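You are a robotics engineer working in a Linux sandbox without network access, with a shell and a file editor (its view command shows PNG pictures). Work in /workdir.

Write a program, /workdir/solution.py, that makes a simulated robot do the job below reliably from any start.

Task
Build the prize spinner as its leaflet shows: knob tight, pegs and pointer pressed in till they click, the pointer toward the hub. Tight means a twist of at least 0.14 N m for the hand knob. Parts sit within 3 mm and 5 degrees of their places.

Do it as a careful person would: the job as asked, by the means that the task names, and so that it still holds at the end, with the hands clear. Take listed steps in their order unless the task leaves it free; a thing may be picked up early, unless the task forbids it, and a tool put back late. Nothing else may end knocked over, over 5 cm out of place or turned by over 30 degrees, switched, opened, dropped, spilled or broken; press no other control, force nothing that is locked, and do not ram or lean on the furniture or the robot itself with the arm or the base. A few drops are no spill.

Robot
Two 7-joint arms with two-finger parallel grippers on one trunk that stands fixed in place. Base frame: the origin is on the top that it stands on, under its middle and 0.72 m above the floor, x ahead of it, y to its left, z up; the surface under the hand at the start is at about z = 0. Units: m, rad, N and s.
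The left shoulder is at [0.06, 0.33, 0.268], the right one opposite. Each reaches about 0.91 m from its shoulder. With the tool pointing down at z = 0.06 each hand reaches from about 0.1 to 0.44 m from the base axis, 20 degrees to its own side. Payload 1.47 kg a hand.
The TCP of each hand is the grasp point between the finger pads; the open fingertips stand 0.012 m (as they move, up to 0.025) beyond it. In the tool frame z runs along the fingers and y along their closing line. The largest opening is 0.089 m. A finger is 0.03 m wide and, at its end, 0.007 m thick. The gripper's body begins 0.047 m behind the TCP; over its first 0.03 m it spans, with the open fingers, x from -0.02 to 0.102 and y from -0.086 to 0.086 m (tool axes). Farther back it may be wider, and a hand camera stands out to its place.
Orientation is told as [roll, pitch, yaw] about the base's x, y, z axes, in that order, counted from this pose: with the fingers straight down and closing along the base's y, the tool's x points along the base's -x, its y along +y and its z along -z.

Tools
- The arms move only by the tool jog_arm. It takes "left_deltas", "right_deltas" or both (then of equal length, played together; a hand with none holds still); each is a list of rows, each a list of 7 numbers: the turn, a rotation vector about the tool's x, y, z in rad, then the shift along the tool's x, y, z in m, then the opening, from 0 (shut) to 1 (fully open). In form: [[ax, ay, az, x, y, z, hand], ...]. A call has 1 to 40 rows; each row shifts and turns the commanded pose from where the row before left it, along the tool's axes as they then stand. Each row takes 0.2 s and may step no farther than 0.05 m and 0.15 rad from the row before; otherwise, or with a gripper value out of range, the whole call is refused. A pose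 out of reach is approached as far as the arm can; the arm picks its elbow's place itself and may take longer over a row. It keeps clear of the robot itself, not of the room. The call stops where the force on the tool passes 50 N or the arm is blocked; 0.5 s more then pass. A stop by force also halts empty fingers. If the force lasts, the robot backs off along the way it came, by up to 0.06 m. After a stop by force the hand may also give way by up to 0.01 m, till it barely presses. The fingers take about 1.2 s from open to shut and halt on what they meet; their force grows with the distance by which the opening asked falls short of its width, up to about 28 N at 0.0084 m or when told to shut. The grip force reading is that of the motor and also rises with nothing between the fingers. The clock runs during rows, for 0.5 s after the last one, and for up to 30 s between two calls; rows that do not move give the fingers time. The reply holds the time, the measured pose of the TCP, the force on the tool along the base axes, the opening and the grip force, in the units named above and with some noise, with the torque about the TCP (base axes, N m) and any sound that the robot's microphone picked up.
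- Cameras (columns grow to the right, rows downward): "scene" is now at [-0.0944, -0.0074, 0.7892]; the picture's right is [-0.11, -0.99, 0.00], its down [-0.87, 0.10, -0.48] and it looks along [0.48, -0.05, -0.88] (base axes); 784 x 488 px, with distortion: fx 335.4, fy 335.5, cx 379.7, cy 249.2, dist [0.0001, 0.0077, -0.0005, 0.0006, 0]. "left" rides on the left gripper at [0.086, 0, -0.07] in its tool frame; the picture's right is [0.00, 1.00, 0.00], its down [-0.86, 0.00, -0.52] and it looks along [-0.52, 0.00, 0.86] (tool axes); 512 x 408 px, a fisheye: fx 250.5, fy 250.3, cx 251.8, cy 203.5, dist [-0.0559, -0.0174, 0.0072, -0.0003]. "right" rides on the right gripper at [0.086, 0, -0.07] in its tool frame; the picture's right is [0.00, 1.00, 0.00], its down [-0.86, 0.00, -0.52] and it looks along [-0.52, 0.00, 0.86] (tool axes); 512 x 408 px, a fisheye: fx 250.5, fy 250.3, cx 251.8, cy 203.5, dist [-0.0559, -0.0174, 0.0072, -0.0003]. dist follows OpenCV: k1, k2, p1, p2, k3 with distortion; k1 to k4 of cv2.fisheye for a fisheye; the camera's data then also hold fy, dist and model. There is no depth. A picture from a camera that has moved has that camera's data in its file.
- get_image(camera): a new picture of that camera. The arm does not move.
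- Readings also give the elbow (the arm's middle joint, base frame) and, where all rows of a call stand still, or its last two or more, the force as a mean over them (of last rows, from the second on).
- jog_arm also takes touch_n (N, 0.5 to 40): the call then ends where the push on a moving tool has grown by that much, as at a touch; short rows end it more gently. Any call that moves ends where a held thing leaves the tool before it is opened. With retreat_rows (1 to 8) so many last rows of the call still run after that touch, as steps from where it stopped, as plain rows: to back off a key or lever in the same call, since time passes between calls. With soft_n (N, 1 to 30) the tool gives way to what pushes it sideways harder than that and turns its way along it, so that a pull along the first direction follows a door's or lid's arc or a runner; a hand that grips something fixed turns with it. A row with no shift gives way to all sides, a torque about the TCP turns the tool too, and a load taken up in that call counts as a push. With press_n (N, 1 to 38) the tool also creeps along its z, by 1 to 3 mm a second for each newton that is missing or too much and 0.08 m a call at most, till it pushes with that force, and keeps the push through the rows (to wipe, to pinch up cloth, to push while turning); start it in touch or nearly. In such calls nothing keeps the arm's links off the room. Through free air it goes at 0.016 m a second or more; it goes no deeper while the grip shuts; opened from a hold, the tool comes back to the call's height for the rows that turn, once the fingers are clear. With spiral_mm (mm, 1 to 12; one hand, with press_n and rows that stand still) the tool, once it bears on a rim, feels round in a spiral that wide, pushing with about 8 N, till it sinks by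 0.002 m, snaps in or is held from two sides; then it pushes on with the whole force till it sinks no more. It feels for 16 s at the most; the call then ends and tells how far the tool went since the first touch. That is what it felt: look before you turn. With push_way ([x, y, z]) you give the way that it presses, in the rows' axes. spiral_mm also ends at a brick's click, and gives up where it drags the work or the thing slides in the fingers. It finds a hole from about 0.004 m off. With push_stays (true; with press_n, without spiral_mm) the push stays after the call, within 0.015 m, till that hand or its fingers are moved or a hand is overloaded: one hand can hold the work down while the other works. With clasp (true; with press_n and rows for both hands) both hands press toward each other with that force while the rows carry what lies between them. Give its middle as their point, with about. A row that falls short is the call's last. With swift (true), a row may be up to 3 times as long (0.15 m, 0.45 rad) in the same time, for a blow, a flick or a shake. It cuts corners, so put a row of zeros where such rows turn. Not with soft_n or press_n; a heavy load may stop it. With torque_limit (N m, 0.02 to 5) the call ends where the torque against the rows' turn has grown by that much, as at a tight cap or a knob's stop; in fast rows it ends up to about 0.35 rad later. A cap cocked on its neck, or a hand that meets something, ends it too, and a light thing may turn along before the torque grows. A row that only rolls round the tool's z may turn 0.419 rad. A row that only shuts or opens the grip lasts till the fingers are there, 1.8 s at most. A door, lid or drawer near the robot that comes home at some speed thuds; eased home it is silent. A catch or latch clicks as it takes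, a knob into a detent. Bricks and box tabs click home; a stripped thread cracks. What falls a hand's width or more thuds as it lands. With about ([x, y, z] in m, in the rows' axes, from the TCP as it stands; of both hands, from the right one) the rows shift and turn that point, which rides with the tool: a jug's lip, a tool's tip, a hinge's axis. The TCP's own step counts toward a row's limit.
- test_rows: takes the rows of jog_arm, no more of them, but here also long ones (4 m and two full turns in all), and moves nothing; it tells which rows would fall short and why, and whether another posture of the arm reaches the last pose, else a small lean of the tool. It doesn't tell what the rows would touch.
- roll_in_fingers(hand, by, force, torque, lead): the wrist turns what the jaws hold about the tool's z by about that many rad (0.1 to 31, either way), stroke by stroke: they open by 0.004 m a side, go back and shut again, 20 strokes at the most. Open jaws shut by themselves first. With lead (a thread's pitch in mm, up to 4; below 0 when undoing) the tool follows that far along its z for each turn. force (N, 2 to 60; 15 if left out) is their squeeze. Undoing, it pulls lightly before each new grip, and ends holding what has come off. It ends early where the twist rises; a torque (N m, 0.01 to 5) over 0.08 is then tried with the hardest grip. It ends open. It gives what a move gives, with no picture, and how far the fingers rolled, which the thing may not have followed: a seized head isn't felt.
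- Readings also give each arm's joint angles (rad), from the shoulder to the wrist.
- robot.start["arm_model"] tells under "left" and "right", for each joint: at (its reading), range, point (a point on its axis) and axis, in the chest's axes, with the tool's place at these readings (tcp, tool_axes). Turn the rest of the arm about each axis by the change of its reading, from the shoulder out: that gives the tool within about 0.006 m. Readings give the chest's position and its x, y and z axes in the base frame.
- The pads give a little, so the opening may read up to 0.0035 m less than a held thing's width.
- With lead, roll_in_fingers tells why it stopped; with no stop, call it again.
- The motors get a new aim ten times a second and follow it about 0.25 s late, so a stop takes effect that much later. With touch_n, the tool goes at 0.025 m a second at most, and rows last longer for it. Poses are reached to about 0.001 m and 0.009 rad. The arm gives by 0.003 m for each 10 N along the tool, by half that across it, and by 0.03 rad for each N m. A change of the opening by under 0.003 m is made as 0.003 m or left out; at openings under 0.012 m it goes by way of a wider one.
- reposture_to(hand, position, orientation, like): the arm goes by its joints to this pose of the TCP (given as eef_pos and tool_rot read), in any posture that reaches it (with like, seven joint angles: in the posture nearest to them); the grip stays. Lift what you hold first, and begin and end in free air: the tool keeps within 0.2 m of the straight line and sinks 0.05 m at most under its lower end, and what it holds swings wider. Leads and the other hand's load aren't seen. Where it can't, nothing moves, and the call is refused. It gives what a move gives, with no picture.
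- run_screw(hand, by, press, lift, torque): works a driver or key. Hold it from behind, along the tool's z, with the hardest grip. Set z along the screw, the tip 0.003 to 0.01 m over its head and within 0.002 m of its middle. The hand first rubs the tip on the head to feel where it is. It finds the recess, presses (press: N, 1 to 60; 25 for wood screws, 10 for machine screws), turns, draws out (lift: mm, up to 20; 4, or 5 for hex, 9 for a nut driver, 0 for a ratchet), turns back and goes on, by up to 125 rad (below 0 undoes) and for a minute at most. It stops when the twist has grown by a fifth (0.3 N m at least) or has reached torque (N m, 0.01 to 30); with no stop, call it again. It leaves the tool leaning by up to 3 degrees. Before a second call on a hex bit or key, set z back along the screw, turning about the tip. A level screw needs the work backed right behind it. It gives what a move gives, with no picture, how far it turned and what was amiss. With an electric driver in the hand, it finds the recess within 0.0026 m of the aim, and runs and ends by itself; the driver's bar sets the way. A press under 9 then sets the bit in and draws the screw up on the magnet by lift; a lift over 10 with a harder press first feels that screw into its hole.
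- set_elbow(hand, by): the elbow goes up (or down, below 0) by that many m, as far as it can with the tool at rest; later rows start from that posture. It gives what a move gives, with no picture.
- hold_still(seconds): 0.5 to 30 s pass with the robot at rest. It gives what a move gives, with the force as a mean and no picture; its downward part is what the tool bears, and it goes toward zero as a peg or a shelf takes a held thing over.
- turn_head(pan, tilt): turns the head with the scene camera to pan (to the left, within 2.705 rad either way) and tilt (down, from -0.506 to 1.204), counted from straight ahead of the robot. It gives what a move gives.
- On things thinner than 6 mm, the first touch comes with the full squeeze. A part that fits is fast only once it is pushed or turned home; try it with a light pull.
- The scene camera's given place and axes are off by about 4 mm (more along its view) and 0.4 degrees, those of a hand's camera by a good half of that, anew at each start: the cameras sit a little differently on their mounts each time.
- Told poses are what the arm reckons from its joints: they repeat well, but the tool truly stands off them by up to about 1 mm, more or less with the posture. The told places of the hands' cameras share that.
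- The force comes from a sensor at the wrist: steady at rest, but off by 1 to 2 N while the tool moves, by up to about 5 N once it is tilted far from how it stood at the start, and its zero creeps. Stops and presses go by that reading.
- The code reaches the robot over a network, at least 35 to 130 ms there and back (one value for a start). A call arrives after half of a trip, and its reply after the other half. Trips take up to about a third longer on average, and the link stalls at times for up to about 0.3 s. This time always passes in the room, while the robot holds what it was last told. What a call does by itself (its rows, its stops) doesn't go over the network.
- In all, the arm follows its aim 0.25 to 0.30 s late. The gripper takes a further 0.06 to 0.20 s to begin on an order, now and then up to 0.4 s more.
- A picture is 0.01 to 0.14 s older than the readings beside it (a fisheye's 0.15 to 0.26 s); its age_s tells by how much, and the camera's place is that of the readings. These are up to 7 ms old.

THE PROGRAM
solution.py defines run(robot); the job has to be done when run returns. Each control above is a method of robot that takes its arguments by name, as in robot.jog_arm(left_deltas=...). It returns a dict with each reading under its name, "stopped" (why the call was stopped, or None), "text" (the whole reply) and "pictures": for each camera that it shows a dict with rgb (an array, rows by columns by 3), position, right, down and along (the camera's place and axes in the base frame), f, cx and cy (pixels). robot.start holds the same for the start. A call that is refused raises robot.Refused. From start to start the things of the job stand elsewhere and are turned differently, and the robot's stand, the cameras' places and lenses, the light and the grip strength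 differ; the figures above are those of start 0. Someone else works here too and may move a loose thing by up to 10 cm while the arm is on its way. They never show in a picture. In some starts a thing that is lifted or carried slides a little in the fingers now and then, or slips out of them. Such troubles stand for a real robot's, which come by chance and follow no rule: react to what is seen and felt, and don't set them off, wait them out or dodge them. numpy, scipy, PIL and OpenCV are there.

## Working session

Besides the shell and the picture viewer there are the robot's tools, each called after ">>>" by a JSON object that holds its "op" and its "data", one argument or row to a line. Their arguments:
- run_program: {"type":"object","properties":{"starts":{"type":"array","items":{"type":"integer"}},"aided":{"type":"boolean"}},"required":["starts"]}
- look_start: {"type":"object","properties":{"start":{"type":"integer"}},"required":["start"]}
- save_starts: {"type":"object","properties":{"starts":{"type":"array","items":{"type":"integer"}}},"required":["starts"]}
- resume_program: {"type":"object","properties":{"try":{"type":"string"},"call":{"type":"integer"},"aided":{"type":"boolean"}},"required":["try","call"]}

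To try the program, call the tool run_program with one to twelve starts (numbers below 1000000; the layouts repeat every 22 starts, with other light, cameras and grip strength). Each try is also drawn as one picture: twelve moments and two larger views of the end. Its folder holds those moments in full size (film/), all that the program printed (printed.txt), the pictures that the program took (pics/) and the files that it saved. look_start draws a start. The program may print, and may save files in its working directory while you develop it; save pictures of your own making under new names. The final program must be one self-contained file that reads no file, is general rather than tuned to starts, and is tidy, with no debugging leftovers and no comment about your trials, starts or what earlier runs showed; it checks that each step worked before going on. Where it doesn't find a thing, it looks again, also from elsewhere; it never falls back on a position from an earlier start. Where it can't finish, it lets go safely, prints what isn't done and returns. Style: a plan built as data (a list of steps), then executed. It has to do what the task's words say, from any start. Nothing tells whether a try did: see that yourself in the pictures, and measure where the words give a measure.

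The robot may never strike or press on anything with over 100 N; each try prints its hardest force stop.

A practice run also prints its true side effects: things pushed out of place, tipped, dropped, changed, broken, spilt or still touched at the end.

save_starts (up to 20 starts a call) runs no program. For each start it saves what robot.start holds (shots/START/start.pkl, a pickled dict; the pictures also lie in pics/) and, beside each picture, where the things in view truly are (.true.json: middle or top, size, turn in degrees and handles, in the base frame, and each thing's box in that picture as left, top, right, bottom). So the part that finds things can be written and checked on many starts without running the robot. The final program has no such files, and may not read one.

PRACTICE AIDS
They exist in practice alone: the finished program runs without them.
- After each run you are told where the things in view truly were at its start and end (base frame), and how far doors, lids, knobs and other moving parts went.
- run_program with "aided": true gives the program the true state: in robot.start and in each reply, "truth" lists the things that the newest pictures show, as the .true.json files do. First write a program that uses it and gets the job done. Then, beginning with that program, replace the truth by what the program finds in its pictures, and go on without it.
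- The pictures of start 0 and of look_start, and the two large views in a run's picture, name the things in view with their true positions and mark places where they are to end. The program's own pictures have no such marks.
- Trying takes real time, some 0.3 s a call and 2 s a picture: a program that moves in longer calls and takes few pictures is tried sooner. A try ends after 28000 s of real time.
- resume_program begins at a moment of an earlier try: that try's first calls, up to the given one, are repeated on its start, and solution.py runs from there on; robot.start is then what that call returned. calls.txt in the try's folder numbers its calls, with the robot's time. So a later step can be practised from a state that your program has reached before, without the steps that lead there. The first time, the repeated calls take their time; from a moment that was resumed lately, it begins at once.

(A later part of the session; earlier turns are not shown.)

```bash
cd /workdir && ls && wc -l src/*.py src_v7/*.py && cat dev/build.sh && cat src/a_geometry.py
```

```text
dev
pics
runs
shots
solution.py
src
src_v1
src_v2
src_v3
src_v4
src_v5
src_v6
src_v7
start0
tab.py
v
   202 src/a_geometry.py
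   168 src/b_seeing.py
   310 src/c_kit.py
   240 src/d_hands.py
   745 src/e_work.py
    67 src/f_plan.py
   209 src_v7/a_geometry.py
   168 src_v7/b_seeing.py
   237 src_v7/c_kit.py
   240 src_v7/d_hands.py
   740 src_v7/e_work.py
    67 src_v7/f_plan.py
  3393 total
# build.sh [final | - | statefile] [stop step] [extra file]
cd /workdir
if [ "$1" = final ]; then cat src/[a-f]*.py | grep -v '#dbg$' > solution.py; else cat src/[a-f]*.py dev/dbg.py > solution.py
if [ -f "$1" ]; then echo "RESUME = $(cat $1)" >> solution.py; python3 -c "print('call',eval(open('$1').read())['call'])"; fi
if [ -n "$2" ]; then echo "STOP = $2" >> solution.py; fi
if [ -n "$3" ]; then cat $3 >> solution.py; fi
fi
python3 -c "import solution"; wc -l solution.py
"""Builds the prize spinner with two arms, guided by the hand cameras.

The steps are listed in PLAN at the end of the file.  Units: m, rad, N, s.
"""
import math
import time
from dataclasses import dataclass, field, replace
from functools import cached_property

import cv2
import numpy as np
from scipy.ndimage import gaussian_filter1d
from scipy.spatial.transform import Rotation

MM = 0.001
X, Y, UP = np.eye(3)
TOOL_DOWN = np.diag([-1.0, 1.0, -1.0])


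class Trouble(Exception):
    """A step cannot be carried on."""


# ------------------------------------------------------------------ geometry

def turn(vector):
    return Rotation.from_rotvec(vector).as_matrix()


def turn_vector(matrix):
    return Rotation.from_matrix(matrix).as_rotvec()


def unit(vector):
    return vector / (np.linalg.norm(vector, axis=-1, keepdims=True) + 1e-12)


def level(vector):
    return vector * [1, 1, 0]


def heading(angle):
    return np.array([math.cos(angle), math.sin(angle), 0.0])


def bearing(vector):
    return math.atan2(vector[1], vector[0])


def wrap(angle, period=2 * math.pi):
    return (angle + period / 2) % period - period / 2


def sunflower(number):
    """The numbered point of a pattern that fills the ground around its middle evenly."""
    return 0.25 * MM * math.sqrt(number) * heading(2.4 * number)


def swing(a, b):
    """The shortest turn from direction a to direction b."""
    axis = np.cross(a, b)
    return turn(unit(axis) * math.atan2(np.linalg.norm(axis), np.dot(a, b)))


def downward(yaw, lean=0.0):
    """Tool axes with the fingers down; lean tips them about their closing line."""
    return turn(UP * yaw) @ turn(Y * lean) @ TOOL_DOWN


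@dataclass
class Pose:
    at: np.ndarray
    axes: np.ndarray = field(default_factory=lambda: np.eye(3))

    def __matmul__(self, other):
        return Pose(self.place(other.at), self.axes @ other.axes)

    def place(self, points):
        return points @ self.axes.T + self.at

    def place_edges(self, edges):
        return np.c_[self.place(edges[:, :3]), edges[:, 3:] @ self.axes.T]

    def inverse(self):
        return Pose(-self.at @ self.axes, self.axes.T)

    def shifted(self, by):
        return Pose(self.at + by, self.axes)

    def spun(self, angle):
        """Turned about the plumb line through its origin."""
        return Pose(self.at, turn(UP * angle) @ self.axes)

    def nudged(self, change):
        """Shifted by change[:3] and turned by change[3:] along its own axes."""
        return self @ Pose(change[:3], turn(change[3:]))

    @property
    def yaw(self):
        return bearing((swing(self.axes[:, 2], UP) @ self.axes)[:, 0])

    @property
    def tilt(self):
        return math.acos(np.clip(self.axes[2, 2], -1, 1))


def tool_yaw(tool):
    return Pose(tool.at, tool.axes @ TOOL_DOWN).yaw


# -------------------------------------------------------------------- shapes

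def circle(radius, count=24, middle=(0, 0)):
    """A polygon whose sides touch the circle."""
    angles = np.arange(count) * 2 * math.pi / count
    return np.c_[np.cos(angles), np.sin(angles)] * radius / math.cos(math.pi / count) + middle


def rectangle(x0, x1, y0, y1):
    return np.array([[x0, y0], [x1, y0], [x1, y1], [x0, y1]], float)


def trace(corners, z, spacing=3.0, closed=True):
    """Points and tangents (rows of six) along a level polygon given in mm."""
    corners = np.c_[corners, np.full(len(corners), z)]
    ends = np.roll(corners, -1, 0) if closed else corners[1:]
    rows = []
    for a, b in zip(corners, ends):
        count = max(1, round(np.linalg.norm(b - a) / spacing))
        rows += [np.r_[(a + (b - a) * (i + 0.5) / count) * MM, unit(b - a)] for i in range(count)]
    return np.array(rows)


class Prism:
    """An upright convex solid; its corners (anticlockwise) and heights are in mm."""

    def __init__(self, corners, low, high, spacing=3.0, domed=False):
        self.top, self.bottom = trace(corners, high, spacing), trace(corners, low, spacing)
        self.domed = domed
        self.corners = np.c_[corners, np.zeros(len(corners))] * MM
        self.sides = unit(np.cross(np.roll(self.corners, -1, 0) - self.corners, UP))
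        self.normals = np.r_[self.sides, [UP, -UP]]
        self.limits = np.r_[(self.sides * self.corners).sum(1), high * MM, -low * MM]
        count = max(1, round((high - low) / spacing))
        self.heights = (low + (high - low) * (np.arange(count) + 0.5) / count) * MM

    def edges(self, eye):
        """Its rims, and the upright edges that bound it as seen from eye."""
        facing = ((eye - self.corners) * self.sides).sum(1) > 0
        uprights = [np.r_[corner + UP * z, UP]
                    for corner in self.corners[facing != np.roll(facing, 1)] for z in self.heights]
        top = self.top
        if self.domed:
            top = top[((eye - top[:, :3]) * np.cross(top[:, 3:], UP)).sum(1) < 0]
        return np.r_[top, self.bottom, np.reshape(uprights, (-1, 6))]

    def hides(self, points, eye, margin):
        outside = points @ self.normals.T - self.limits - margin
        rate = (eye - points) @ self.normals.T + 1e-12
        crossing = -outside / rate
        enters = np.where(rate < 0, crossing, 0).max(1)
        leaves = np.where(rate > 0, crossing, 1).min(1)
        return np.maximum(enters, 0) < np.minimum(leaves, 1)


class Shape:
    """Solids, and marks (rims of holes, printed lines) on their upper faces."""

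    def __init__(self, solids, marks=(), plain=()):
        self.solids = list(solids) + list(plain)
        self.outlined = solids
        self.marks = np.concatenate([np.zeros((0, 6)), *marks])

    @cached_property
    def rims(self):
        """Points that reach as far as its solids do."""
        return np.concatenate([rim[:, :3] for solid in self.solids for rim in (solid.top, solid.bottom)])

    def hides(self, points, eye, margin):
        hidden = np.zeros(len(points), bool)
        for solid in self.solids:
            hidden |= solid.hides(points, eye, margin)
        return hidden

    def edges(self, eye):
        """Points and tangents of the edges that show from eye, in its own axes."""
        edges = np.concatenate([self.marks] + [solid.edges(eye) for solid in self.outlined])
        return edges[~self.hides(edges[:, :3], eye, -0.15 * MM)]


def finger_shape(width):
    half = width / MM / 2
    sections = ((half + 0.8, half + 9, -20, 25), (half + 0.8, half + 14, -20, 8), (half + 1, half + 38, -60, -17))
    return Shape([Prism(rectangle(-15, 15, *sorted((side * inner, side * outer))), low, high, 5)
                  for side in (-1, 1) for inner, outer, low, high in sections])


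def hand_points(width):
    """Points all over the hand's underside, in the tool's axes."""
    body = [[x, y, -47] for x in range(-20, 103, 10) for y in range(-85, 86, 10) if x <= 20 or abs(y) <= 35]
    return np.concatenate([solid.top[:, :3] for solid in finger_shape(width).solids] + [np.array(body) * MM])
```

```bash
cd /workdir && cat src/c_kit.py
```

```text
# ------------------------------------------------------------------- the kit

# Heights that things stand at.  RACK is the bottom of the rack's holes.
TABLE, BOARD, RACK, RAILS, RACK_TOP, DECK = 0.0, 0.012, 0.014, 0.020, 0.022, 0.036
FLOORS = (BOARD, RACK_TOP, TABLE)

SLIDE = [5 * MM, 5 * MM, 0, 0, 0, 0]
SLIDE_AND_TURN = [5 * MM, 5 * MM, 0, 0, 0, 0.1]
ON_BOARD = [5 * MM, 5 * MM, 1 * MM, 0.003, 0.003, 0.1]
FREE = [10 * MM] * 3 + [0.05] * 3
ANYHOW = [8 * MM] * 3 + [0.15] * 3


@dataclass(eq=False)
class Part:
    """A piece of the kit.  Its origin lies on its axis, at its lower end."""
    name: str
    shape: Shape
    face: Prism             # the solid whose top face is searched for
    swatches: tuple         # (points, colour range) pairs that tell it from other things
    rests: tuple            # heights at which it may stand, the usual one first
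    clarity: float          # the least support for a sighting
    height: float
    width: float = 0.0      # between the pads
    grip_height: float = 0.0    # of the fingertips over its lower end
    bored: bool = False
    turns: tuple = (0.0,)   # the turns that are searched
    cell: float = 1 * MM        # the step of the search
    attitudes: tuple = ()   # the poses, over a point of the floor, in which a toppled part is searched for

    @property
    def eye(self):
        """The middle of the face that is searched for."""
        return UP * self.face.top[0, 2]

    @property
    def middle(self):
        return UP * self.height / 2

    @property
    def small(self):
        return self.cell <= MM

    @property
    def round(self):
        return len(self.turns) == 1 and self.small


def swatch(corners, z, brightness, red, blue):
    """A colour relative to the board: ranges of brightness, log red/green and log blue/green."""
    return trace(corners, z, 100)[:, :3], np.array([brightness, red, blue])


def ring(name, radius, height, grip_height, rests, *colour):
    body = Prism(circle(radius), 0, height)
    shape = Shape([body], [trace(circle(4.1, 12), height)])
    face = swatch(circle(0.7 * radius, 12), height, *colour)
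    return Part(name, shape, body, (face,), rests, 0.65, height * MM, 2 * radius * MM, grip_height * MM, bored=True)


SECTOR = math.pi / 4
HOLES = np.array([0.080 * heading((k + 0.5) * SECTOR) + 0.009 * UP for k in range(8)])
SOCKET = np.array([0.113, 0.0, 0.0])


def make_wheel():
    disc, hub = Prism(circle(95, 72), 0, 9, 8), Prism(circle(17.8), 9, 26.6)
    marks = [trace(circle(4.25, 12), 26.6)]
    for hole in HOLES[:, :2] / MM:
        marks.append(trace(circle(3.5, 10, hole), 9))
        marks += [trace(np.outer(span, unit(hole)), 9, 4, False) for span in ((42, 74), (86, 92))]
    teal, red = ((0.4, 1.2), (-1.5, -0.45), (0.1, 0.7)), ((0.35, 1.2), (0.35, 1.3), (-0.1, 0.6))
    spots = np.array([heading(a)[:2] * r for a in (-0.25, 0.25, math.pi - 0.25, math.pi + 0.25) for r in (62, 88)])
    swatches = tuple((np.c_[points, np.full(len(points), 9)] * MM, np.array(colour))
                     for points, colour in ((spots, teal), (spots[:, ::-1], red)))
    return Part("wheel", Shape([hub], marks, [disc]), disc, swatches, (BOARD,), 0.65, 0.0266, 0.035, 0.012, cell=2.5 * MM)


def make_plinth():
    slab = Prism(rectangle(-90, 140, -90, 90), -22, 0, 8)
    shape = Shape([slab, Prism(circle(3.85, 12), 0, 54.8)], [trace(rectangle(107.7, 118.3, -5.3, 5.3), 0, 1.5)])
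    wood = swatch(circle(70, 12, (25, 0)), 0, (0.25, 0.8), (-0.15, 0.3), (0.05, 0.45))
    return Part("plinth", shape, slab, (wood,), (DECK,), 0.62, 0.062, turns=np.radians(np.arange(-88, 90, 2)), cell=2.5 * MM)


def make_pointer():
    corners = np.array([[-24.6, 0], [-4.2, -10.9], [11.8, -7.9], [11.8, 7.9], [-4.2, 10.9]])
    head = Prism(corners, 52.5, 64, 2)
    shape = Shape([head, Prism(rectangle(-7.8, 7.8, -7.8, 7.8), 12.5, 52.5), Prism(rectangle(-5, 5, -5, 5), 0, 12.5, 2)])
    red = swatch(0.5 * corners, 64, (0.25, 1.1), (0.45, 1.8), (0, 0.6))
    return Part("pointer", shape, head, (red,), (RACK, *FLOORS), 0.6, 0.064, 0.022, 0.0465, turns=np.radians(np.arange(-180, 180, 10)))


def make_peg():
    body = Prism(circle(5.8), 8, 27.4, 1.5, domed=True)
    wood = swatch(circle(2.5, 6), 28.5, (0.12, 0.95), (-0.2, 0.5), (-0.3, 0.45))
    return Part("peg", Shape([body, Prism(circle(3.1, 16), 0, 8, 1.5)]), body, (wood,), (RACK, *FLOORS), 0.88, 0.0274, 0.0116, 0.013, cell=0.7 * MM)


def make_knob():
    body = Prism(circle(15.2), 10.6, 20.5)
    grey = [swatch(circle(r, 12), 20.5, (0.1, 0.75), (-0.35, 0.05), (0.15, 0.55)) for r in (2, 10)]
    return Part("knob", Shape([body], plain=[Prism(circle(8.5), 0, 10.6)]), body, tuple(grey), FLOORS, 0.6, 0.0205, 0.031, 0.009)


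def toppled(part, shape, core, colour, tilts, rolls=1):
    """The part as it looks when it has fallen over; core are points within it that show its colour from any side."""
    attitudes = []
    for tilt in np.radians(tilts):
        for way in np.radians(np.arange(0, 360, 15)) if tilt < 3 else [0.0]:
            for roll in np.arange(rolls) * 2 * math.pi / rolls:
                axes = turn(UP * way) @ turn(Y * tilt) @ turn(UP * roll)
                attitudes.append(Pose(-level(axes @ part.middle) - UP * (shape.rims @ axes[2]).min(), axes))
    return replace(part, name="toppled " + part.name, shape=shape, swatches=((core, np.array(colour)),),
                   rests=(BOARD,), clarity=0.5, bored=False, attitudes=tuple(attitudes))


def toppled_ring(part, *colour):
    height = part.height / MM
    shape = Shape(part.shape.solids, [trace(circle(4.1, 12), z) for z in (0, height)])
    return toppled(part, shape, trace(circle(0.35 * part.width / MM, 12), height / 2)[:, :3], colour, (30, 60, 90))


PLINTH, WHEEL, POINTER, PEG, KNOB = make_plinth(), make_wheel(), make_pointer(), make_peg(), make_knob()
COLLAR = ring("collar", 14.9, 14, 5, FLOORS, (1.0, 2.4), (-0.35, 0), (0.15, 0.55))
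BEARING = ring("bearing", 11.6, 9, 2, FLOORS, (0.55, 2.2), (-0.35, 0), (0.15, 0.55))
WASHER = ring("washer", 12.7, 4, 0, (RAILS, BOARD, TABLE), (0.25, 1.7), (-0.35, 0.35), (-1.5, 0.1))
TOPPLED = {
    COLLAR: toppled_ring(COLLAR, (0.6, 2.4), (-0.35, 0.05), (0.1, 0.55)),
    BEARING: toppled_ring(BEARING, (0.3, 2.2), (-0.35, 0.05), (0.1, 0.55)),
    WASHER: toppled_ring(WASHER, (0.1, 1.7), (-0.2, 0.45), (-2.5, -0.2)),
    KNOB: toppled(KNOB, Shape([Prism(circle(15.2), 10.6, 21), Prism(circle(8.5), 0, 10.6)], [trace(circle(3, 12), 0)]),
                  trace(circle(13, 12), 16)[:, :3], ((0.03, 0.75), (-0.35, 0.15), (0.05, 0.65)), (55, 90, 180)),
    PEG: toppled(PEG, Shape([Prism(circle(5.8, 16), 8, 29.8, 1.5), Prism(circle(3.1, 12), 0, 8, 1.5)]),
                 np.outer(range(12, 28, 2), UP * MM), ((0.08, 0.55), (-0.1, 0.5), (-0.1, 0.45)), (90,)),
    POINTER: toppled(POINTER, POINTER.shape, np.outer(range(5, 62, 6), UP * MM),
                     ((0.15, 1.2), (0.45, 2.2), (-0.1, 0.7)), (68, 88), 8),
}
RACK_SHAPE = Shape([Prism(circle(40), -20, 6.5)])


# ------------------------------------------------------------------- finding

def colours(view, points):
    """Brightness, log red/green and log blue/green at the points, relative to the board."""
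    rgb = (view.sample(view.project(points)[None])[0].clip(0) + 2) / view.board_colour
    return np.c_[rgb.mean(1), np.log(rgb[:, [0, 2]] / rgb[:, [1]])]


def within(seen, limits):
    return ((seen >= limits[:, 0]) & (seen <= limits[:, 1])).all(1)


def has_colours(view, part, pose, blinds=()):
    for points, limits in part.swatches:
        points = pose.place(points)
        points = points[view.shows(points, blinds)]
        if len(points) < 2:
            return False
        seen = colours(view, points)
        if np.mean(within(seen, limits)) < (0.55 if part.attitudes else 0.7):
            return False
    if part.bored:
        bore = colours(view, pose.place(trace(circle(1.5, 4), part.face.top[0, 2] / MM)[:, :3]))
        return bore[:, 0].min() < 0.55 * np.percentile(seen[:, 0], 20) or np.median(bore[:, 2]) > seen[:, 2].max() + 0.3
    return True


def plan_grid(middle, cell, half):
    offsets = np.arange(-half, half + 1) * cell
    return middle + np.dstack([*np.meshgrid(offsets, offsets), np.zeros([len(offsets)] * 2)])


def outline_places(view, outlines, cell, middle, reach, count):
    """Where, on middle's level and within reach of it, the picture's edges best follow one of the outlines.

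    Gives pairs of an outline's number and a place.
    """
    margin = math.ceil(max(abs(outline[:, :2]).max() for outline in outlines) / cell) + 1
    grid = plan_grid(middle, cell, math.ceil(reach / cell) + margin)
    plan = cv2.GaussianBlur(view.sample(view.project(grid)), (0, 0), 0.8)
    slope = cv2.Sobel(plan, cv2.CV_32F, 1, 0, scale=1 / 8) + 1j * cv2.Sobel(plan, cv2.CV_32F, 0, 1, scale=1 / 8)
    floor = (2 + 0.02 * plan.mean(2)) ** 2
    grain = view.frames(grid) * (slope ** 2).sum(2) / ((abs(slope) ** 2).sum(2) + floor)
    grain = np.dstack([grain.real, grain.imag]).astype(np.float32)
    scores = []
    for outline in outlines:
        across = -(outline[:, 3] + 1j * outline[:, 4]) ** 2
        stencil = np.zeros((2 * margin + 1, 2 * margin + 1, 2), np.float32)
        columns, rows = (np.round(outline[:, :2] / cell).astype(int) + margin).T
        np.add.at(stencil, (rows, columns), np.c_[across.real, across.imag] / len(outline))
        scores.append(cv2.matchTemplate(grain, stencil, cv2.TM_CCORR))
    best, which = np.max(scores, axis=0), np.argmax(scores, axis=0)
    rows, columns = np.nonzero((best == cv2.dilate(best, np.ones((7, 7)))) & (best > 0.15))
    return [(which[rows[i], columns[i]], grid[rows[i] + margin, columns[i] + margin])
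            for i in np.argsort(-best[rows, columns])[:count]]


def standing_guesses(view, part, middle, reach):
    """Poses on the floor around middle at which the part's top face seems to show."""
    turns = [Pose(-part.eye).spun(angle) for angle in part.turns]
    outlines = [pose.place_edges(part.face.top) for pose in turns]
    return [turns[number].shifted(place) for number, place in
            outline_places(view, outlines, part.cell, middle + part.eye, reach, 80 if part.small else 4)]


def cast_outline(shape, pose, eye):
    """The shape's edges as they show from eye against the level z = 0."""
    edges = pose.place_edges(shape.edges(pose.inverse().place(eye)))
    here, onward = (eye + (points - eye) * eye[2] / (eye[2] - points[:, 2:])
                    for points in (edges[:, :3], edges[:, :3] + 0.1 * MM * edges[:, 3:]))
    return np.c_[here, unit(onward - here)]


def toppled_guesses(view, part, middle, reach, possible):
    """Poses on the floor around middle at which the toppled part's outline seems to show, where its colour does."""
    spots = plan_grid(middle, 3 * MM, math.ceil(reach / (3 * MM))).reshape(-1, 3)
    spots = spots[view.shows(spots + UP * 8 * MM)]
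    spots = spots[within(colours(view, spots + UP * 8 * MM), part.swatches[0][1])] if len(spots) else spots
    tiles = np.round((spots - middle) / 0.06)
    for tile in np.unique(tiles, axis=0):
        patch = spots[(tiles == tile).all(1)]
        if len(patch) >= 4 and any(map(possible, patch)):
            centre = (patch.min(0) + patch.max(0)) / 2
            outlines = [cast_outline(part.shape, pose, view.camera.at - centre) for pose in part.attitudes]
            span = np.ptp(patch, axis=0).max() / 2 + 0.015
            for number, place in outline_places(view, outlines, part.cell, centre, span, 8):
                if possible(place):
                    yield part.attitudes[number].shifted(place)


def stand(pose):
    """The rack that hides the foot of a part standing in it."""
    return [(RACK_SHAPE, pose)] if abs(pose.at[2] - RACK) < MM else []


def settle_wheel(view, guess, spread, blinds=()):
    """Fits the wheel in the turn, nearest to that of guess, at which its colours come right."""
    best = clearest(fit([view], WHEEL.shape, guess.nudged(np.r_[0, 0, 0, UP * angle]), spread, 5, blinds)
                    for angle in np.radians([0, -15, 15, -7, 7, 22]))
    for sectors in (0, 1, -1, 2):
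        pose = best.pose.nudged(np.r_[0, 0, 0, UP * sectors * SECTOR])
        if has_colours(view, WHEEL, pose, blinds):
            return Sighting(pose, best.support, best.count)
    return Sighting(guess, 0.0, 0)


def stands_out(view, part, pose):
    """How clearly the part's colour differs from that of its surroundings, taken evenly over all its sides."""
    eye = pose.inverse().place(view.camera.at)
    edges = part.shape.edges(eye)
    aside = 2.5 * MM * unit(np.cross(edges[:, 3:], edges[:, :3] - eye))
    around, aside = np.r_[edges[:, :3] + aside, edges[:, :3] - aside], np.r_[aside, -aside] @ pose.axes.T
    outside = ~part.shape.hides(around + 0.05 * unit(around - eye), eye, 1.5 * MM)
    around, aside = pose.place(around[outside]), aside[outside]
    seen, body = colours(view, around), np.median(colours(view, pose.place(part.swatches[0][0])), axis=0)
    contrast = abs(np.log(seen[:, 0] / body[0])) + 2 * abs(seen[:, 1:] - body[1:]).sum(1)
    contrast = np.minimum(1, contrast / max(0.25, 0.5 * np.median(contrast))) * (0.5 + 0.5 * view.shows(around))
    sides = np.round(np.arctan2(aside[:, 1], aside[:, 0]) / SECTOR) % 8
    return np.mean([contrast[sides == side].mean() for side in np.unique(sides)])


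def settle_toppled(views, part, guess, blinds):
    """Fits a toppled part in all the ways that it can move."""
    sighting = fit(views, part.shape, fit(views, part.shape, guess, ANYHOW, 5, blinds).pose, ANYHOW, 3, blinds)
    sighting.support *= np.mean([stands_out(view, part, sighting.pose) for view in views]) ** 2
    return sighting


def measure_toppled(views, part, poses, blinds):
    """The pose of a toppled part that agrees with two views, given its pose in each; None if there is none."""
    middle = crossing(views, [pose.place(part.middle) for pose in poses])
    guesses = [pose.axes @ turn(X * flip) @ turn(UP * roll)
               for pose in poses for flip in (0, math.pi) for roll in part.turns[::3]]
    best = clearest(settle_toppled(views, part, Pose(middle - axes @ part.middle, axes), blinds) for axes in guesses)
    print("   measured", best.pose.place(part.middle) / MM, "tilt %.0f way %.0f sup %.2f" % (math.degrees(best.pose.tilt), math.degrees(bearing(best.pose.axes[:, 2])), best.support))  #dbg
    return best.pose if best.support > part.clarity else None


def find(view, part, middle, reach, blinds, rests, possible=np.any):
    """The poses of all such parts that rest within reach of middle, the clearest first."""
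    clarity = part.clarity - (0.05 if part.attitudes else 0.15) * (reach < 0.03)
    spread = SLIDE if part.round else SLIDE_AND_TURN if part.small else ON_BOARD

    def merit(sighting):
        return sighting.support + 0.12 * (abs(sighting.pose.at[2] - part.rests[0]) < MM and not part.attitudes)

    def direction(sighting):
        return unit(sighting.pose.place(part.middle if part.attitudes else part.eye) - view.camera.at)

    found = []
    for floor in (level(middle) + UP * rest for rest in rests):
        if part.attitudes:
            found += [settle_toppled([view], part, pose, blinds) for pose in toppled_guesses(view, part, floor, reach, possible)
                      if has_colours(view, part, pose, blinds)]
            continue
        for pose in standing_guesses(view, part, floor, reach):
            if part is WHEEL:
                found.append(settle_wheel(view, pose, spread, blinds))
            elif possible(pose.at) and has_colours(view, part, pose, blinds):
                found += [fit([view], part.shape, pose, spread, pixels, [*blinds, *stand(pose)]) for pixels in (3, 5)]
    distinct = []
    for sighting in sorted(found, key=merit, reverse=True):
        if (sighting.support > clarity and sighting.count >= 15 and has_colours(view, part, sighting.pose, blinds)
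                and all(np.linalg.norm(direction(sighting) - direction(other)) > 0.05 for other in distinct)):
            distinct.append(sighting)
    if distinct: print("    found", part.name, [(*np.round(s.pose.at / MM, 1).tolist(), round(float(s.support), 2), *[round(math.degrees(s.pose.tilt))] * bool(part.attitudes)) for s in distinct])  #dbg
    return [sighting.pose for sighting in distinct]
```

```bash
cd /workdir && sed -n 1,420p src/e_work.py
```

```text
# ------------------------------------------------------------------ the work

SEATS = {"collar": 0.0, "bearing": 0.014, "wheel": 0.023, "washer": 0.050, "knob": 0.055}    # over the deck
AXLE_SHOULDER, AXLE_TIP = 0.0548, 0.062
AXLE = Shape([Prism(circle(3.85, 16), 0, 54.8, 1.5)])
LEAN = 0.2              # lets a hand work close to its shoulder
STATION = -1.5 * SECTOR     # where on the wheel, seen from the axle, the pegs are pressed in
ROCKING = 0.04          # the wheel tips by this angle under a peg that is pressed in
NUDGE = [1 * MM, 1 * MM, 0, 0, 0, 0]
TURNING = [0, 0, 0, 0, 0, 0.05]
SPINNING = [3 * MM, 3 * MM, 0.1 * MM, 0.002, 0.002, 0.1]
PLAY = {WHEEL: [2 * MM, 2 * MM, 0, 0.01, 0.01, 0.03], POINTER: [2 * MM, 1 * MM, 0, 0, 0, 0.05],
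        KNOB: [2 * MM, 0, 0, 0, 0, 0]}      # how a part may sit in the fingers
FLANK = 0.2             # the turn that lays a flank of the pointer's head flat on a pad
HOLE = Shape([], [trace(circle(3.5, 24), 0)])
SOCKET_RIM = Shape([], [PLINTH.shape.marks])
TENON = Shape([Prism(rectangle(-5, 5, -5, 5), 0, 12.5, 1.5), Prism(rectangle(-7.8, 7.8, -7.8, 7.8), 12.5, 30, 2)],
              plain=POINTER.shape.solids[:2])
PEG_LENGTH, PEG_DEPTH, TENON_DEPTH = 0.030, 0.008, 0.012
FAR_LIMIT = 0.52        # the hands stay short of this, as the leaflets lean back from here
PEG_TILT = 0.26         # a tilted peg dips into its hole from farther off
RIM_DEPTH = 3.0 * MM    # how far the rocking wheel's rim sinks under a peg
HOLDING = 0.36          # a peg stays put in the fingers up to this share of their squeeze
RECLINE = 1.05          # the lean at which a toppled peg is taken to be stood up
TIGHT = 0.18            # N m, with a margin over what is asked


class Workshop:
    """What is known about the kit, and the skills that build it."""

    def __init__(self, robot):
        self.hands = {side: Hand(robot, side) for side in ("left", "right")}
        self.plinth = None
        self.wheel = None           # its pose, once it is on the axle
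        self.stack = []             # the parts on the axle
        self.pegged = set()         # the holes that hold a peg
        self.proud = None           # the hole whose peg has not clicked yet
        self.pointer = None         # its pose, once it is in the socket
        self.sighted = {}           # where loose parts were last seen
        self.height_error = 0.0     # by how much the wheel seems too high
        self.peg_offsets = []       # how far beside its hole's seen place each peg went in
        self.failed_grasps = 0
        self.bench = None           # a free place on the board
        self.slid = np.zeros(3)     # how far the spinner has been slid out of the way

    # ---- looking

    def seat(self, part):
        return self.plinth.shifted(UP * SEATS[part.name])

    def peg_seat(self, hole):
        return self.wheel @ Pose(HOLES[hole] - UP * PEG_DEPTH)

    def built(self):
        """The shapes and poses of what has been fitted so far."""
        return ([(part.shape, self.wheel if part is WHEEL else self.seat(part)) for part in self.stack]
                + [(PEG.shape, self.peg_seat(hole)) for hole in self.pegged])

    def tops(self):
        """The heights of the spinner's faces that a loose part may have come to rest on."""
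        return [self.plinth.at[2]] + ([self.wheel.place(WHEEL.eye)[2]] if self.wheel else [])

    def bears(self, point, overhang):
        """Whether there is a floor at point for a loose part that may reach so far over its edge."""
        x, y, _ = self.plinth.inverse().place(point)
        off_plinth = max(-0.09 - x, x - 0.14, abs(y) - 0.09)
        off_wheel = math.hypot(x, y) - 0.095 if self.wheel else math.inf
        if point[2] > DECK + 0.015:
            return off_wheel < overhang and all(np.linalg.norm(level(point - self.peg_seat(hole).at)) > PEG.width
                                                for hole in self.pegged)
        if point[2] > RACK_TOP + 0.005:
            return off_plinth < overhang and off_wheel > -overhang
        return off_plinth > -overhang and point[0] < FAR_LIMIT + overhang

    def rests(self, part):
        return [*part.rests, *self.tops()] if part.small else part.rests

    def loose(self, view, part, middle, reach, rests=None):
        """The poses of the loose parts of this kind within reach of middle."""
        def possible(point):
            return not part.small or self.bears(point, part.height / 3 if part.attitudes else 0)

        return find(view, part, middle, reach, self.built(), rests or self.rests(part), possible)

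    def lookout(self, hand, target, twist, height=0.2, lean=None):
        """A pose from which the hand's camera looks down on target."""
        yaw = hand.outward(target) + twist
        at = level(target) + 0.03 * heading(yaw) + UP * height
        at[0] = np.clip(at[0], 0.27, FAR_LIMIT - 0.12)
        cramped = np.linalg.norm(level(at - hand.shoulder)) < 0.24
        return Pose(at, downward(yaw, LEAN * cramped * math.cos(twist) if lean is None else lean))

    def overlook(self, hand):
        """Goes to where the hand's camera sees the whole spinner."""
        hand.travel(self.lookout(hand, self.plinth.at, 0.7, 0.21), None if hand.load else FULL_WIDTH)

    def search(self, hand, part, around):
        """Looks for a loose part, first near around and then from other places."""
        for dx, dy, twist in ((0, 0, 0.6), (0, 0.1, 0.6), (0, -0.1, 0.6), (-0.05, 0, 1.5), (0.08, 0, 1.5),
                              (0, -0.2 * hand.sign, 2.4)):
            hand.travel(self.lookout(hand, around + [dx, dy, 0], twist), FULL_WIDTH)
            view = hand.look()
            found = self.loose(view, part, view.camera.at, 0.22)
            if found:
                self.sighted[part.name] = sorted(found, key=lambda pose: abs(pose.at[2] - RACK) < MM)
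                return
        raise Trouble(f"the {part.name} is nowhere to be seen")

    def calibrate(self, hand, wheel):
        """Learns how the hand's camera sits, from four views of the wheel."""
        views = []
        for twist, lean in ((0.7, 0.3), (0.7, -0.2), (2.0, 0.0), (1.35, 0.0)):
            hand.travel(self.lookout(hand, wheel.at, twist, max(0.165, wheel.at[2] + 0.12), lean), FULL_WIDTH)
            views.append(hand.look())
        mount, wheel, miss = calibrate(views, WHEEL.shape, wheel)
        print("  calibrate", hand.side, mount[:3] / MM, np.degrees(mount[3:]), wheel.at / MM, np.degrees(wheel.tilt), miss)  #dbg
        if miss > 0.6 or np.linalg.norm(mount[:3]) > 0.01:
            raise Trouble("the views of the wheel do not agree")
        hand.mount = mount
        return wheel

    def follow(self, hand, view):
        """Updates where the spinner stands from a view; tells by how much it had moved."""
        before, held = self.plinth, hand.shown_load(view)
        if self.wheel:
            blinds = held + [item for item in self.built() if item[0] is not WHEEL.shape]
            sighting = clearest(fit([view], WHEEL.shape, self.wheel.spun(angle), SPINNING, 5, blinds)
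                                for angle in (0, -0.04, 0.04))
            if sighting.support < 0.7:
                sighting = settle_wheel(view, self.wheel, SPINNING, blinds)
            found = [sighting.pose] if sighting.support > 0.6 else find(view, WHEEL, before.at, 0.13, held, [self.wheel.at[2]])
            if not found:
                raise Trouble("the wheel is not to be seen on the axle")
            self.wheel = Pose(level(found[0].at) + UP * self.wheel.at[2]).spun(found[0].yaw)
            self.plinth = Pose(level(self.wheel.at) + UP * before.at[2], before.axes)
        else:
            sighting = fit([view], PLINTH.shape, before, ON_BOARD, 5, held + self.built())
            found = [sighting.pose] if sighting.support > 0.55 else find(view, PLINTH, before.at, 0.13, held, [DECK])
            if not found:
                raise Trouble("the plinth is not to be seen")
            self.plinth = Pose(found[0].at).spun(found[0].yaw)
            self.plinth = fit([view], AXLE, self.plinth, [0.5 * MM, 0.5 * MM, 0, 0, 0, 0], 2, held + self.built()).pose
        print("   follow", found[0].at / MM, "yaw %.2f tilt %.2f sup %.2f" % (np.degrees(found[0].yaw), np.degrees(found[0].tilt), sighting.support), sighting.count)  #dbg
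        return np.linalg.norm(level(self.plinth.at - before.at))

    def survey(self, hand):
        """Sees afresh where the spinner stands and which holes hold a peg; gives the view."""
        self.overlook(hand)
        view = hand.look()
        self.follow(hand, view)
        if self.wheel:
            held = hand.shown_load(view)
            self.plinth = clearest(fit([view], PLINTH.shape, self.plinth.spun(angle), TURNING, 5, held + self.built())
                                   for angle in np.radians(np.arange(-45, 46, 3))).pose
            blinds = held + [(part.shape, self.seat(part)) for part in self.stack if part is not WHEEL]
            for hole in range(len(HOLES)):
                empty = fit([view], HOLE, Pose(self.wheel.place(HOLES[hole])), NUDGE, 2, blinds).support
                taken = fit([view], PEG.shape, self.peg_seat(hole), NUDGE, 2, blinds).support
                print("   survey", hole, hole in self.pegged, "%.2f %.2f" % (empty, taken))  #dbg
                if empty > 0.8 and taken < 0.5:
                    self.pegged.discard(hole)
                elif taken > 0.8 and empty < 0.8:
                    self.pegged.add(hole)
            self.proud = self.proud if self.proud in self.pegged else None
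            print("   plinth yaw %.2f" % np.degrees(self.plinth.yaw))  #dbg
        return view

    def check_hold(self, hand, view, lifted=True):
        """Updates how the held part sits in the fingers."""
        part, hold = hand.load.part, hand.load.hold
        before = view.tool @ hold.shifted(Y * (np.median(hand.middles or [0.0]) - hold.at[1]))
        spread = np.array(PLAY.get(part, [2 * MM, 0, 0, 0, 0.02, 0]))
        sighting = clearest(fit([view], part.shape, before.spun(angle), spread, reach)
                            for reach in (3, 8) for angle in ((0, -FLANK, FLANK) if part is POINTER else (0,)))
        # A part that has slid down in the fingers shows as if it had come toward the camera.
        toward_camera = (sighting.pose.place(part.eye) - before.place(part.eye)) @ view.tool.axes[:, 0]
        if lifted and (toward_camera > (1.3 if part in (PEG, POINTER) else 0.7) * MM or sighting.support < 0.5):
            print("   slid?", toward_camera / MM, sighting.support)  #dbg
            spread[[0, 2]] = 0.3 * MM, 5 * MM
            slid = clearest(fit([view], part.shape, before.shifted(UP * -drop * MM), spread, 5) for drop in (2, 5, 8))
            sighting = slid if slid.support > sighting.support - 0.1 else sighting
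        change = before.inverse() @ sighting.pose  #dbg
        print("   hold", part.name, (sighting.pose.at - before.at) @ view.tool.axes / MM, np.degrees(turn_vector(change.axes)), "sup %.2f" % sighting.support, sighting.count, "tw %.2f" % (toward_camera / MM))  #dbg
        if sighting.support < 0.4:
            raise Trouble(f"the {part.name} does not sit right in the fingers")
        hand.load.hold = view.tool.inverse() @ sighting.pose

    # ---- picking up and putting back

    def grasps(self, hand, part, pose):
        """The tool's poses and openings for taking the part at pose, the handiest first."""
        cramped = np.linalg.norm(level(pose.at - hand.shoulder)) < 0.23
        twists = (0.6, 2.7, 0.95, 3.05, 2.35, 3.4) if cramped else (0.6, 1.65, 2.7, 0.95, 2.0, 3.05, 1.3, 2.35, 3.4)
        attitudes = [(hand.outward(pose.at) + twist, math.copysign(LEAN, math.cos(twist)) if cramped else LEAN * (part is PEG))
                     for twist in twists]
        if part is POINTER:
            attitudes = [(pose.yaw + math.pi + FLANK, 0.0), (pose.yaw + math.pi - FLANK, 0.0)]
        elif part is WASHER and abs(pose.at[2] - RAILS) < 3 * MM:
            attitudes.insert(0, (self.plinth.yaw + math.pi, 0.0))
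        for aside, margin in ((0, 0.026), (0, 0.01), (0.007, 0.01), (-0.007, 0.01)):
            for yaw, lean in attitudes:
                axes = downward(yaw, lean)
                height = max(part.grip_height, 1 * MM + FINGER_WIDTH / 2 * abs(math.sin(lean))) + 5 * MM
                at = UP * height - axes[:, 2] * (FINGERTIP - 5 * MM) + aside * heading(yaw)
                yield Pose(pose.at + at, axes), part.width + margin

    def toppled_grasps(self, hand, pose):
        """A toppled peg is taken across its body or by its ends; on the bench, from behind its head."""
        if np.linalg.norm(pose.at - self.bench.at) < 0.025 and abs(wrap(pose.yaw - self.bench.yaw)) < 0.3:
            corner = Pose(pose.at + UP * MM, downward(pose.yaw, RECLINE))
            yield corner @ Pose(np.array([FINGER_WIDTH / 2, 0, -FINGERTIP])), 0.028
        for quarters, aside, opening in ((0, 0, 0.028), (0, 0.007, 0.022), (0, -0.007, 0.022), (1, 0.011, 0.05), (1, -0.011, 0.05)):
            for yaw in pose.yaw + np.array([quarters, quarters + 2]) * math.pi / 2:
                if abs(wrap(yaw - hand.outward(pose.at))) > 0.5:
                    yield Pose(pose.at + UP * (FINGERTIP + MM) + aside * heading(yaw), downward(yaw)), opening

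    def choose_grasp(self, hand, part, pose, obstacles):
        """The handiest grasp that the hand comes down to freely, if any; after a failed grasp, the next one."""
        def is_free(tool, opening):
            points = tool.place(hand_points(opening))
            return (points @ [1, 0, -0.25]).max() < FAR_LIMIT and not any(
                shape.hides(place.inverse().place(points), place.inverse().place(pose.at + UP * 10), 2 * MM).any()
                for shape, place in obstacles)

        grasps = self.toppled_grasps(hand, pose) if part is TOPPLED else self.grasps(hand, part, pose)
        free = [grasp for grasp in grasps if is_free(*grasp)]
        print("   grasp: %d free" % len(free), self.failed_grasps)  #dbg
        return free[self.failed_grasps % len(free)] if free else None

    def hover(self, hand, part, pose, neighbours):
        """Goes over the part with a grasp that is free, and gives that; else it tries to make room."""
        choice = self.choose_grasp(hand, part, pose, [(PLINTH.shape, self.plinth), *self.built(), *neighbours])
        if choice:
            grasp, opening = choice
            hand.travel(grasp.shifted(UP * (part.height - part.grip_height + 0.02)), opening)
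            return grasp
        beside = self.wheel and self.plinth.inverse().place(pose.at)[1] < -0.09
        if beside and not self.slid.any() and self.choose_grasp(hand, part, pose, neighbours):
            self.slide_spinner(hand, 0.06 * self.plinth.axes[:, 1])
        return None

    def approach(self, hand, part, pose):
        """Measures a sighted part from two sides, and stops over it; gives its pose and the grasp, if it is there."""
        hand.travel(self.lookout(hand, pose.at, 1.5, 0.18), part.width + 0.026)
        far = hand.look()
        first = self.loose(far, part, pose.at, 0.025)
        if not first:
            return None
        pose = first[0]
        neighbours = [(kind.shape, other) for kind in (PEG, POINTER, KNOB, COLLAR, BEARING)
                      for other in self.loose(far, kind, pose.at, 0.07)
                      if np.linalg.norm(level(other.at - pose.at)) > (0.02 if part is TOPPLED else 0.01)]
        if not self.hover(hand, part, pose, neighbours):
            return None
        near = hand.look()
        second = self.loose(near, part, pose.at, 0.02)
        if second and part.small:
            foot = crossing([far, near], [pose.place(part.eye), second[0].place(part.eye)]) - part.eye
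            print("   foot", foot / MM)  #dbg
            misses = abs(np.array(self.rests(part)) + self.height_error - foot[2])
            misses[0] -= 2 * MM
            second = self.loose(near, part, foot, 0.008, [self.rests(part)[misses.argmin()]])
        if not second:
            return None
        pose = Pose(second[0].at).spun(second[0].yaw)
        grasp = self.hover(hand, part, pose, neighbours)
        return grasp and (pose.shifted(UP * self.height_error * (pose.at[2] < self.tops()[0] - MM)), grasp)

    def take(self, hand, part, pose, grasp):
        """Goes down to the grasp and lifts the part; tells whether the hand has it."""
        opening = hand.opening
        if hand.feel_to(grasp, 6) or hand.tool.at[2] < grasp.at[2] + 1.5 * MM:
            hand.tare()
            hand.grip(0.0)
            print("  gripped", hand.width, (hand.tool.at - grasp.at) / MM)  #dbg
            widths = (part.width, PEG_LENGTH) if part is TOPPLED else (part.width,)
            if any(-0.004 < hand.width - width < 0.0025 for width in widths):
                view = hand.look()
                pose = pose.spun(wrap(tool_yaw(view.tool) - pose.yaw) * part.round)
                hold = view.tool.inverse() @ pose
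                hand.load, hand.lost_at = Load(part, hold.shifted(-Y * hold.at[1]), pose), None
                print("   centred by", hold.at[1] / MM)  #dbg
                if part not in (PEG, TOPPLED, POINTER):
                    self.check_hold(hand, view, lifted=False)
                # What seems to lie about, or to stand on the wheel, may be something fixed.
                if (part is TOPPLED or pose.at[2] > self.tops()[0] + 0.01) and hand.tug(5 * MM):
                    hand.release()
                    self.survey(hand)
        if not hand.load:
            hand.grip(opening)
        hand.rise()
        return bool(hand.load)

    def pick(self, hand, part):
        """Takes up a loose part, unless the hand holds it already."""
        if hand.load:
            return
        around = np.array([0.32, 0.28 * hand.sign, 0.0]) if hand.lost_at is None else hand.lost_at
        hand.lost_at = around
        for _ in range(6):
            if not self.sighted.get(part.name):
                self.search(hand, part, around)
            pose = self.sighted[part.name].pop(0)
            try:
                found = self.approach(hand, part, pose)
            except Trouble:
                self.failed_grasps += 1
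                raise
            if found and self.take(hand, part, *found):
                self.failed_grasps = 0
                return
            self.failed_grasps += bool(found)
            around = pose.at
        raise Trouble(f"the {part.name} could not be picked up")

    def put_back(self, hand):
        """Sets down what the hand holds at its home, and clears the hand away."""
        if hand.load:
            home = hand.load.home
            hand.travel(hand.holding_at(home.shifted(UP * 0.02)))
            if hand.load.part.rests[0] == RACK and abs(home.at[2] - self.height_error - RACK) < MM:
                hand.tap_in(home.shifted(UP * (RACK_TOP - RACK)), 3 * MM)
            hand.feel_to(hand.aim.shifted(UP * (home.at[2] - hand.carried.at[2] - 2 * MM)), 2.5)
            print("   put back", (hand.carried.at - home.at) / MM, hand.stopped)  #dbg
            hand.release(0.006)
        hand.rise()

    def slide_spinner(self, hand, by):
        """Slides the whole spinner over the board, holding it by the wheel's hub."""
        self.survey(hand)
        hub = Pose(self.wheel.at + UP * (WHEEL.grip_height + 2 * MM + FINGERTIP), downward(self.plinth.yaw + 2.4))
        hand.travel(hub.shifted(UP * 0.04), WHEEL.width + 0.02)
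        if not hand.feel_to(hub, 5):
            raise Trouble("the fingers met the knob")
        hand.grip(0.0)
        hand.feel_to(hub.shifted(by), 25)
        print("  slide", hand.stopped, (hand.tool.at - hub.at) / MM, hand.force, hand.width)  #dbg
        hand.ease()
        hand.grip(WHEEL.width + 0.02)
        moved = level(hand.tool.at - hub.at)
        self.wheel, self.plinth, self.slid = self.wheel.shifted(moved), self.plinth.shifted(moved), self.slid + moved
        self.survey(hand)

    def stand_up(self, hand):
        """Lays a toppled peg on the bench, takes it there from behind its head, and turns it upright."""
        for _ in range(4):
            self.pick(hand, TOPPLED)
            reclined = hand.load.hold.tilt < math.pi - RECLINE / 2
            turned = self.bench.spun(math.pi)
            home = self.bench if 0.6 < hand.twist(hand.holding_at(self.bench)) < 5.6 else turned
            hand.load.home = (turned @ LYING.inverse() if reclined else home).shifted(UP * self.height_error)
            self.put_back(hand)
            hand.lost_at = self.bench.at
            if reclined:
                self.sighted[PEG.name] = [self.bench]
                return
            self.sighted[TOPPLED.name] = [self.bench]
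        raise Trouble("the peg does not stay as it is laid")

    def pick_peg(self, hand):
        """Takes up a peg.  When one was lost it may have toppled, and is stood up first."""
        unsure = hand.load.part is TOPPLED if hand.load else hand.lost_at is not None
        if unsure and not attempt("look for a toppled peg", Workshop.stand_up, self, hand):
            self.put_back(hand)
            self.recover(hand)
        self.pick(hand, PEG)

    def park(self, hand):
        hand.travel(self.lookout(hand, np.array([0.3, 0.28 * hand.sign, 0.0]), 0.7, 0.22))

    # ---- the steps

    def prepare_left(self, hand):
        self.search(hand, WHEEL, np.array([0.35, 0.25, 0.0]))
        self.sighted["wheel"] = [Pose(level(self.calibrate(hand, self.sighted["wheel"][0]).at) + UP * BOARD)]

    def find_plinth(self, hand):
        self.plinth = None
        self.search(hand, PLINTH, np.array([0.31, -0.04, 0.0]))
        self.plinth = self.sighted["plinth"][0]

    def prepare_right(self, hand):
        self.park(self.hands["left"])
        wheel = self.calibrate(hand, self.wheel)
        self.wheel = Pose(wheel.at).spun(wheel.yaw)
        self.plinth = Pose(wheel.at - UP * SEATS["wheel"], self.plinth.axes)
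        self.height_error = self.plinth.at[2] - DECK

    def over_axle(self, hand, height):
        """The held part's pose on the axle's line, at that height over the deck."""
        upright = Pose(self.plinth.at + UP * height)
        if hand.load.part is WHEEL:
            pose = upright.spun(self.plinth.yaw)
            if 0.6 < hand.twist(hand.holding_at(pose)) < 3.5:
                return pose
        return upright.spun(hand.outward(upright.at) + 1.35 - tool_yaw(hand.holding_at(upright)))

    def line_up(self, hand):
        """Brings the held part just over the axle's tip."""
        for _ in range(3):
            tool = hand.holding_at(self.over_axle(hand, AXLE_TIP + 0.015))
            if hand.load.part is WHEEL:
                hand.travel(tool.shifted(Y * 0.13 + UP * 0.04))
                view, known = hand.look(), self.plinth
                if self.follow(hand, view) < 2.5 * MM:
                    self.plinth = known
                self.check_hold(hand, view)
                hand.travel(hand.holding_at(self.over_axle(hand, AXLE_TIP + 0.015)))
                break
            hand.travel(tool)
            view = hand.look()
            self.check_hold(hand, view)
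            if self.follow(hand, view) < 5 * MM:
                break
        hand.move(hand.holding_at(self.over_axle(hand, AXLE_TIP + 2 * MM)), 0.01)

    def thread(self, hand, part):
        """Slides a ring or the wheel down the axle."""
```

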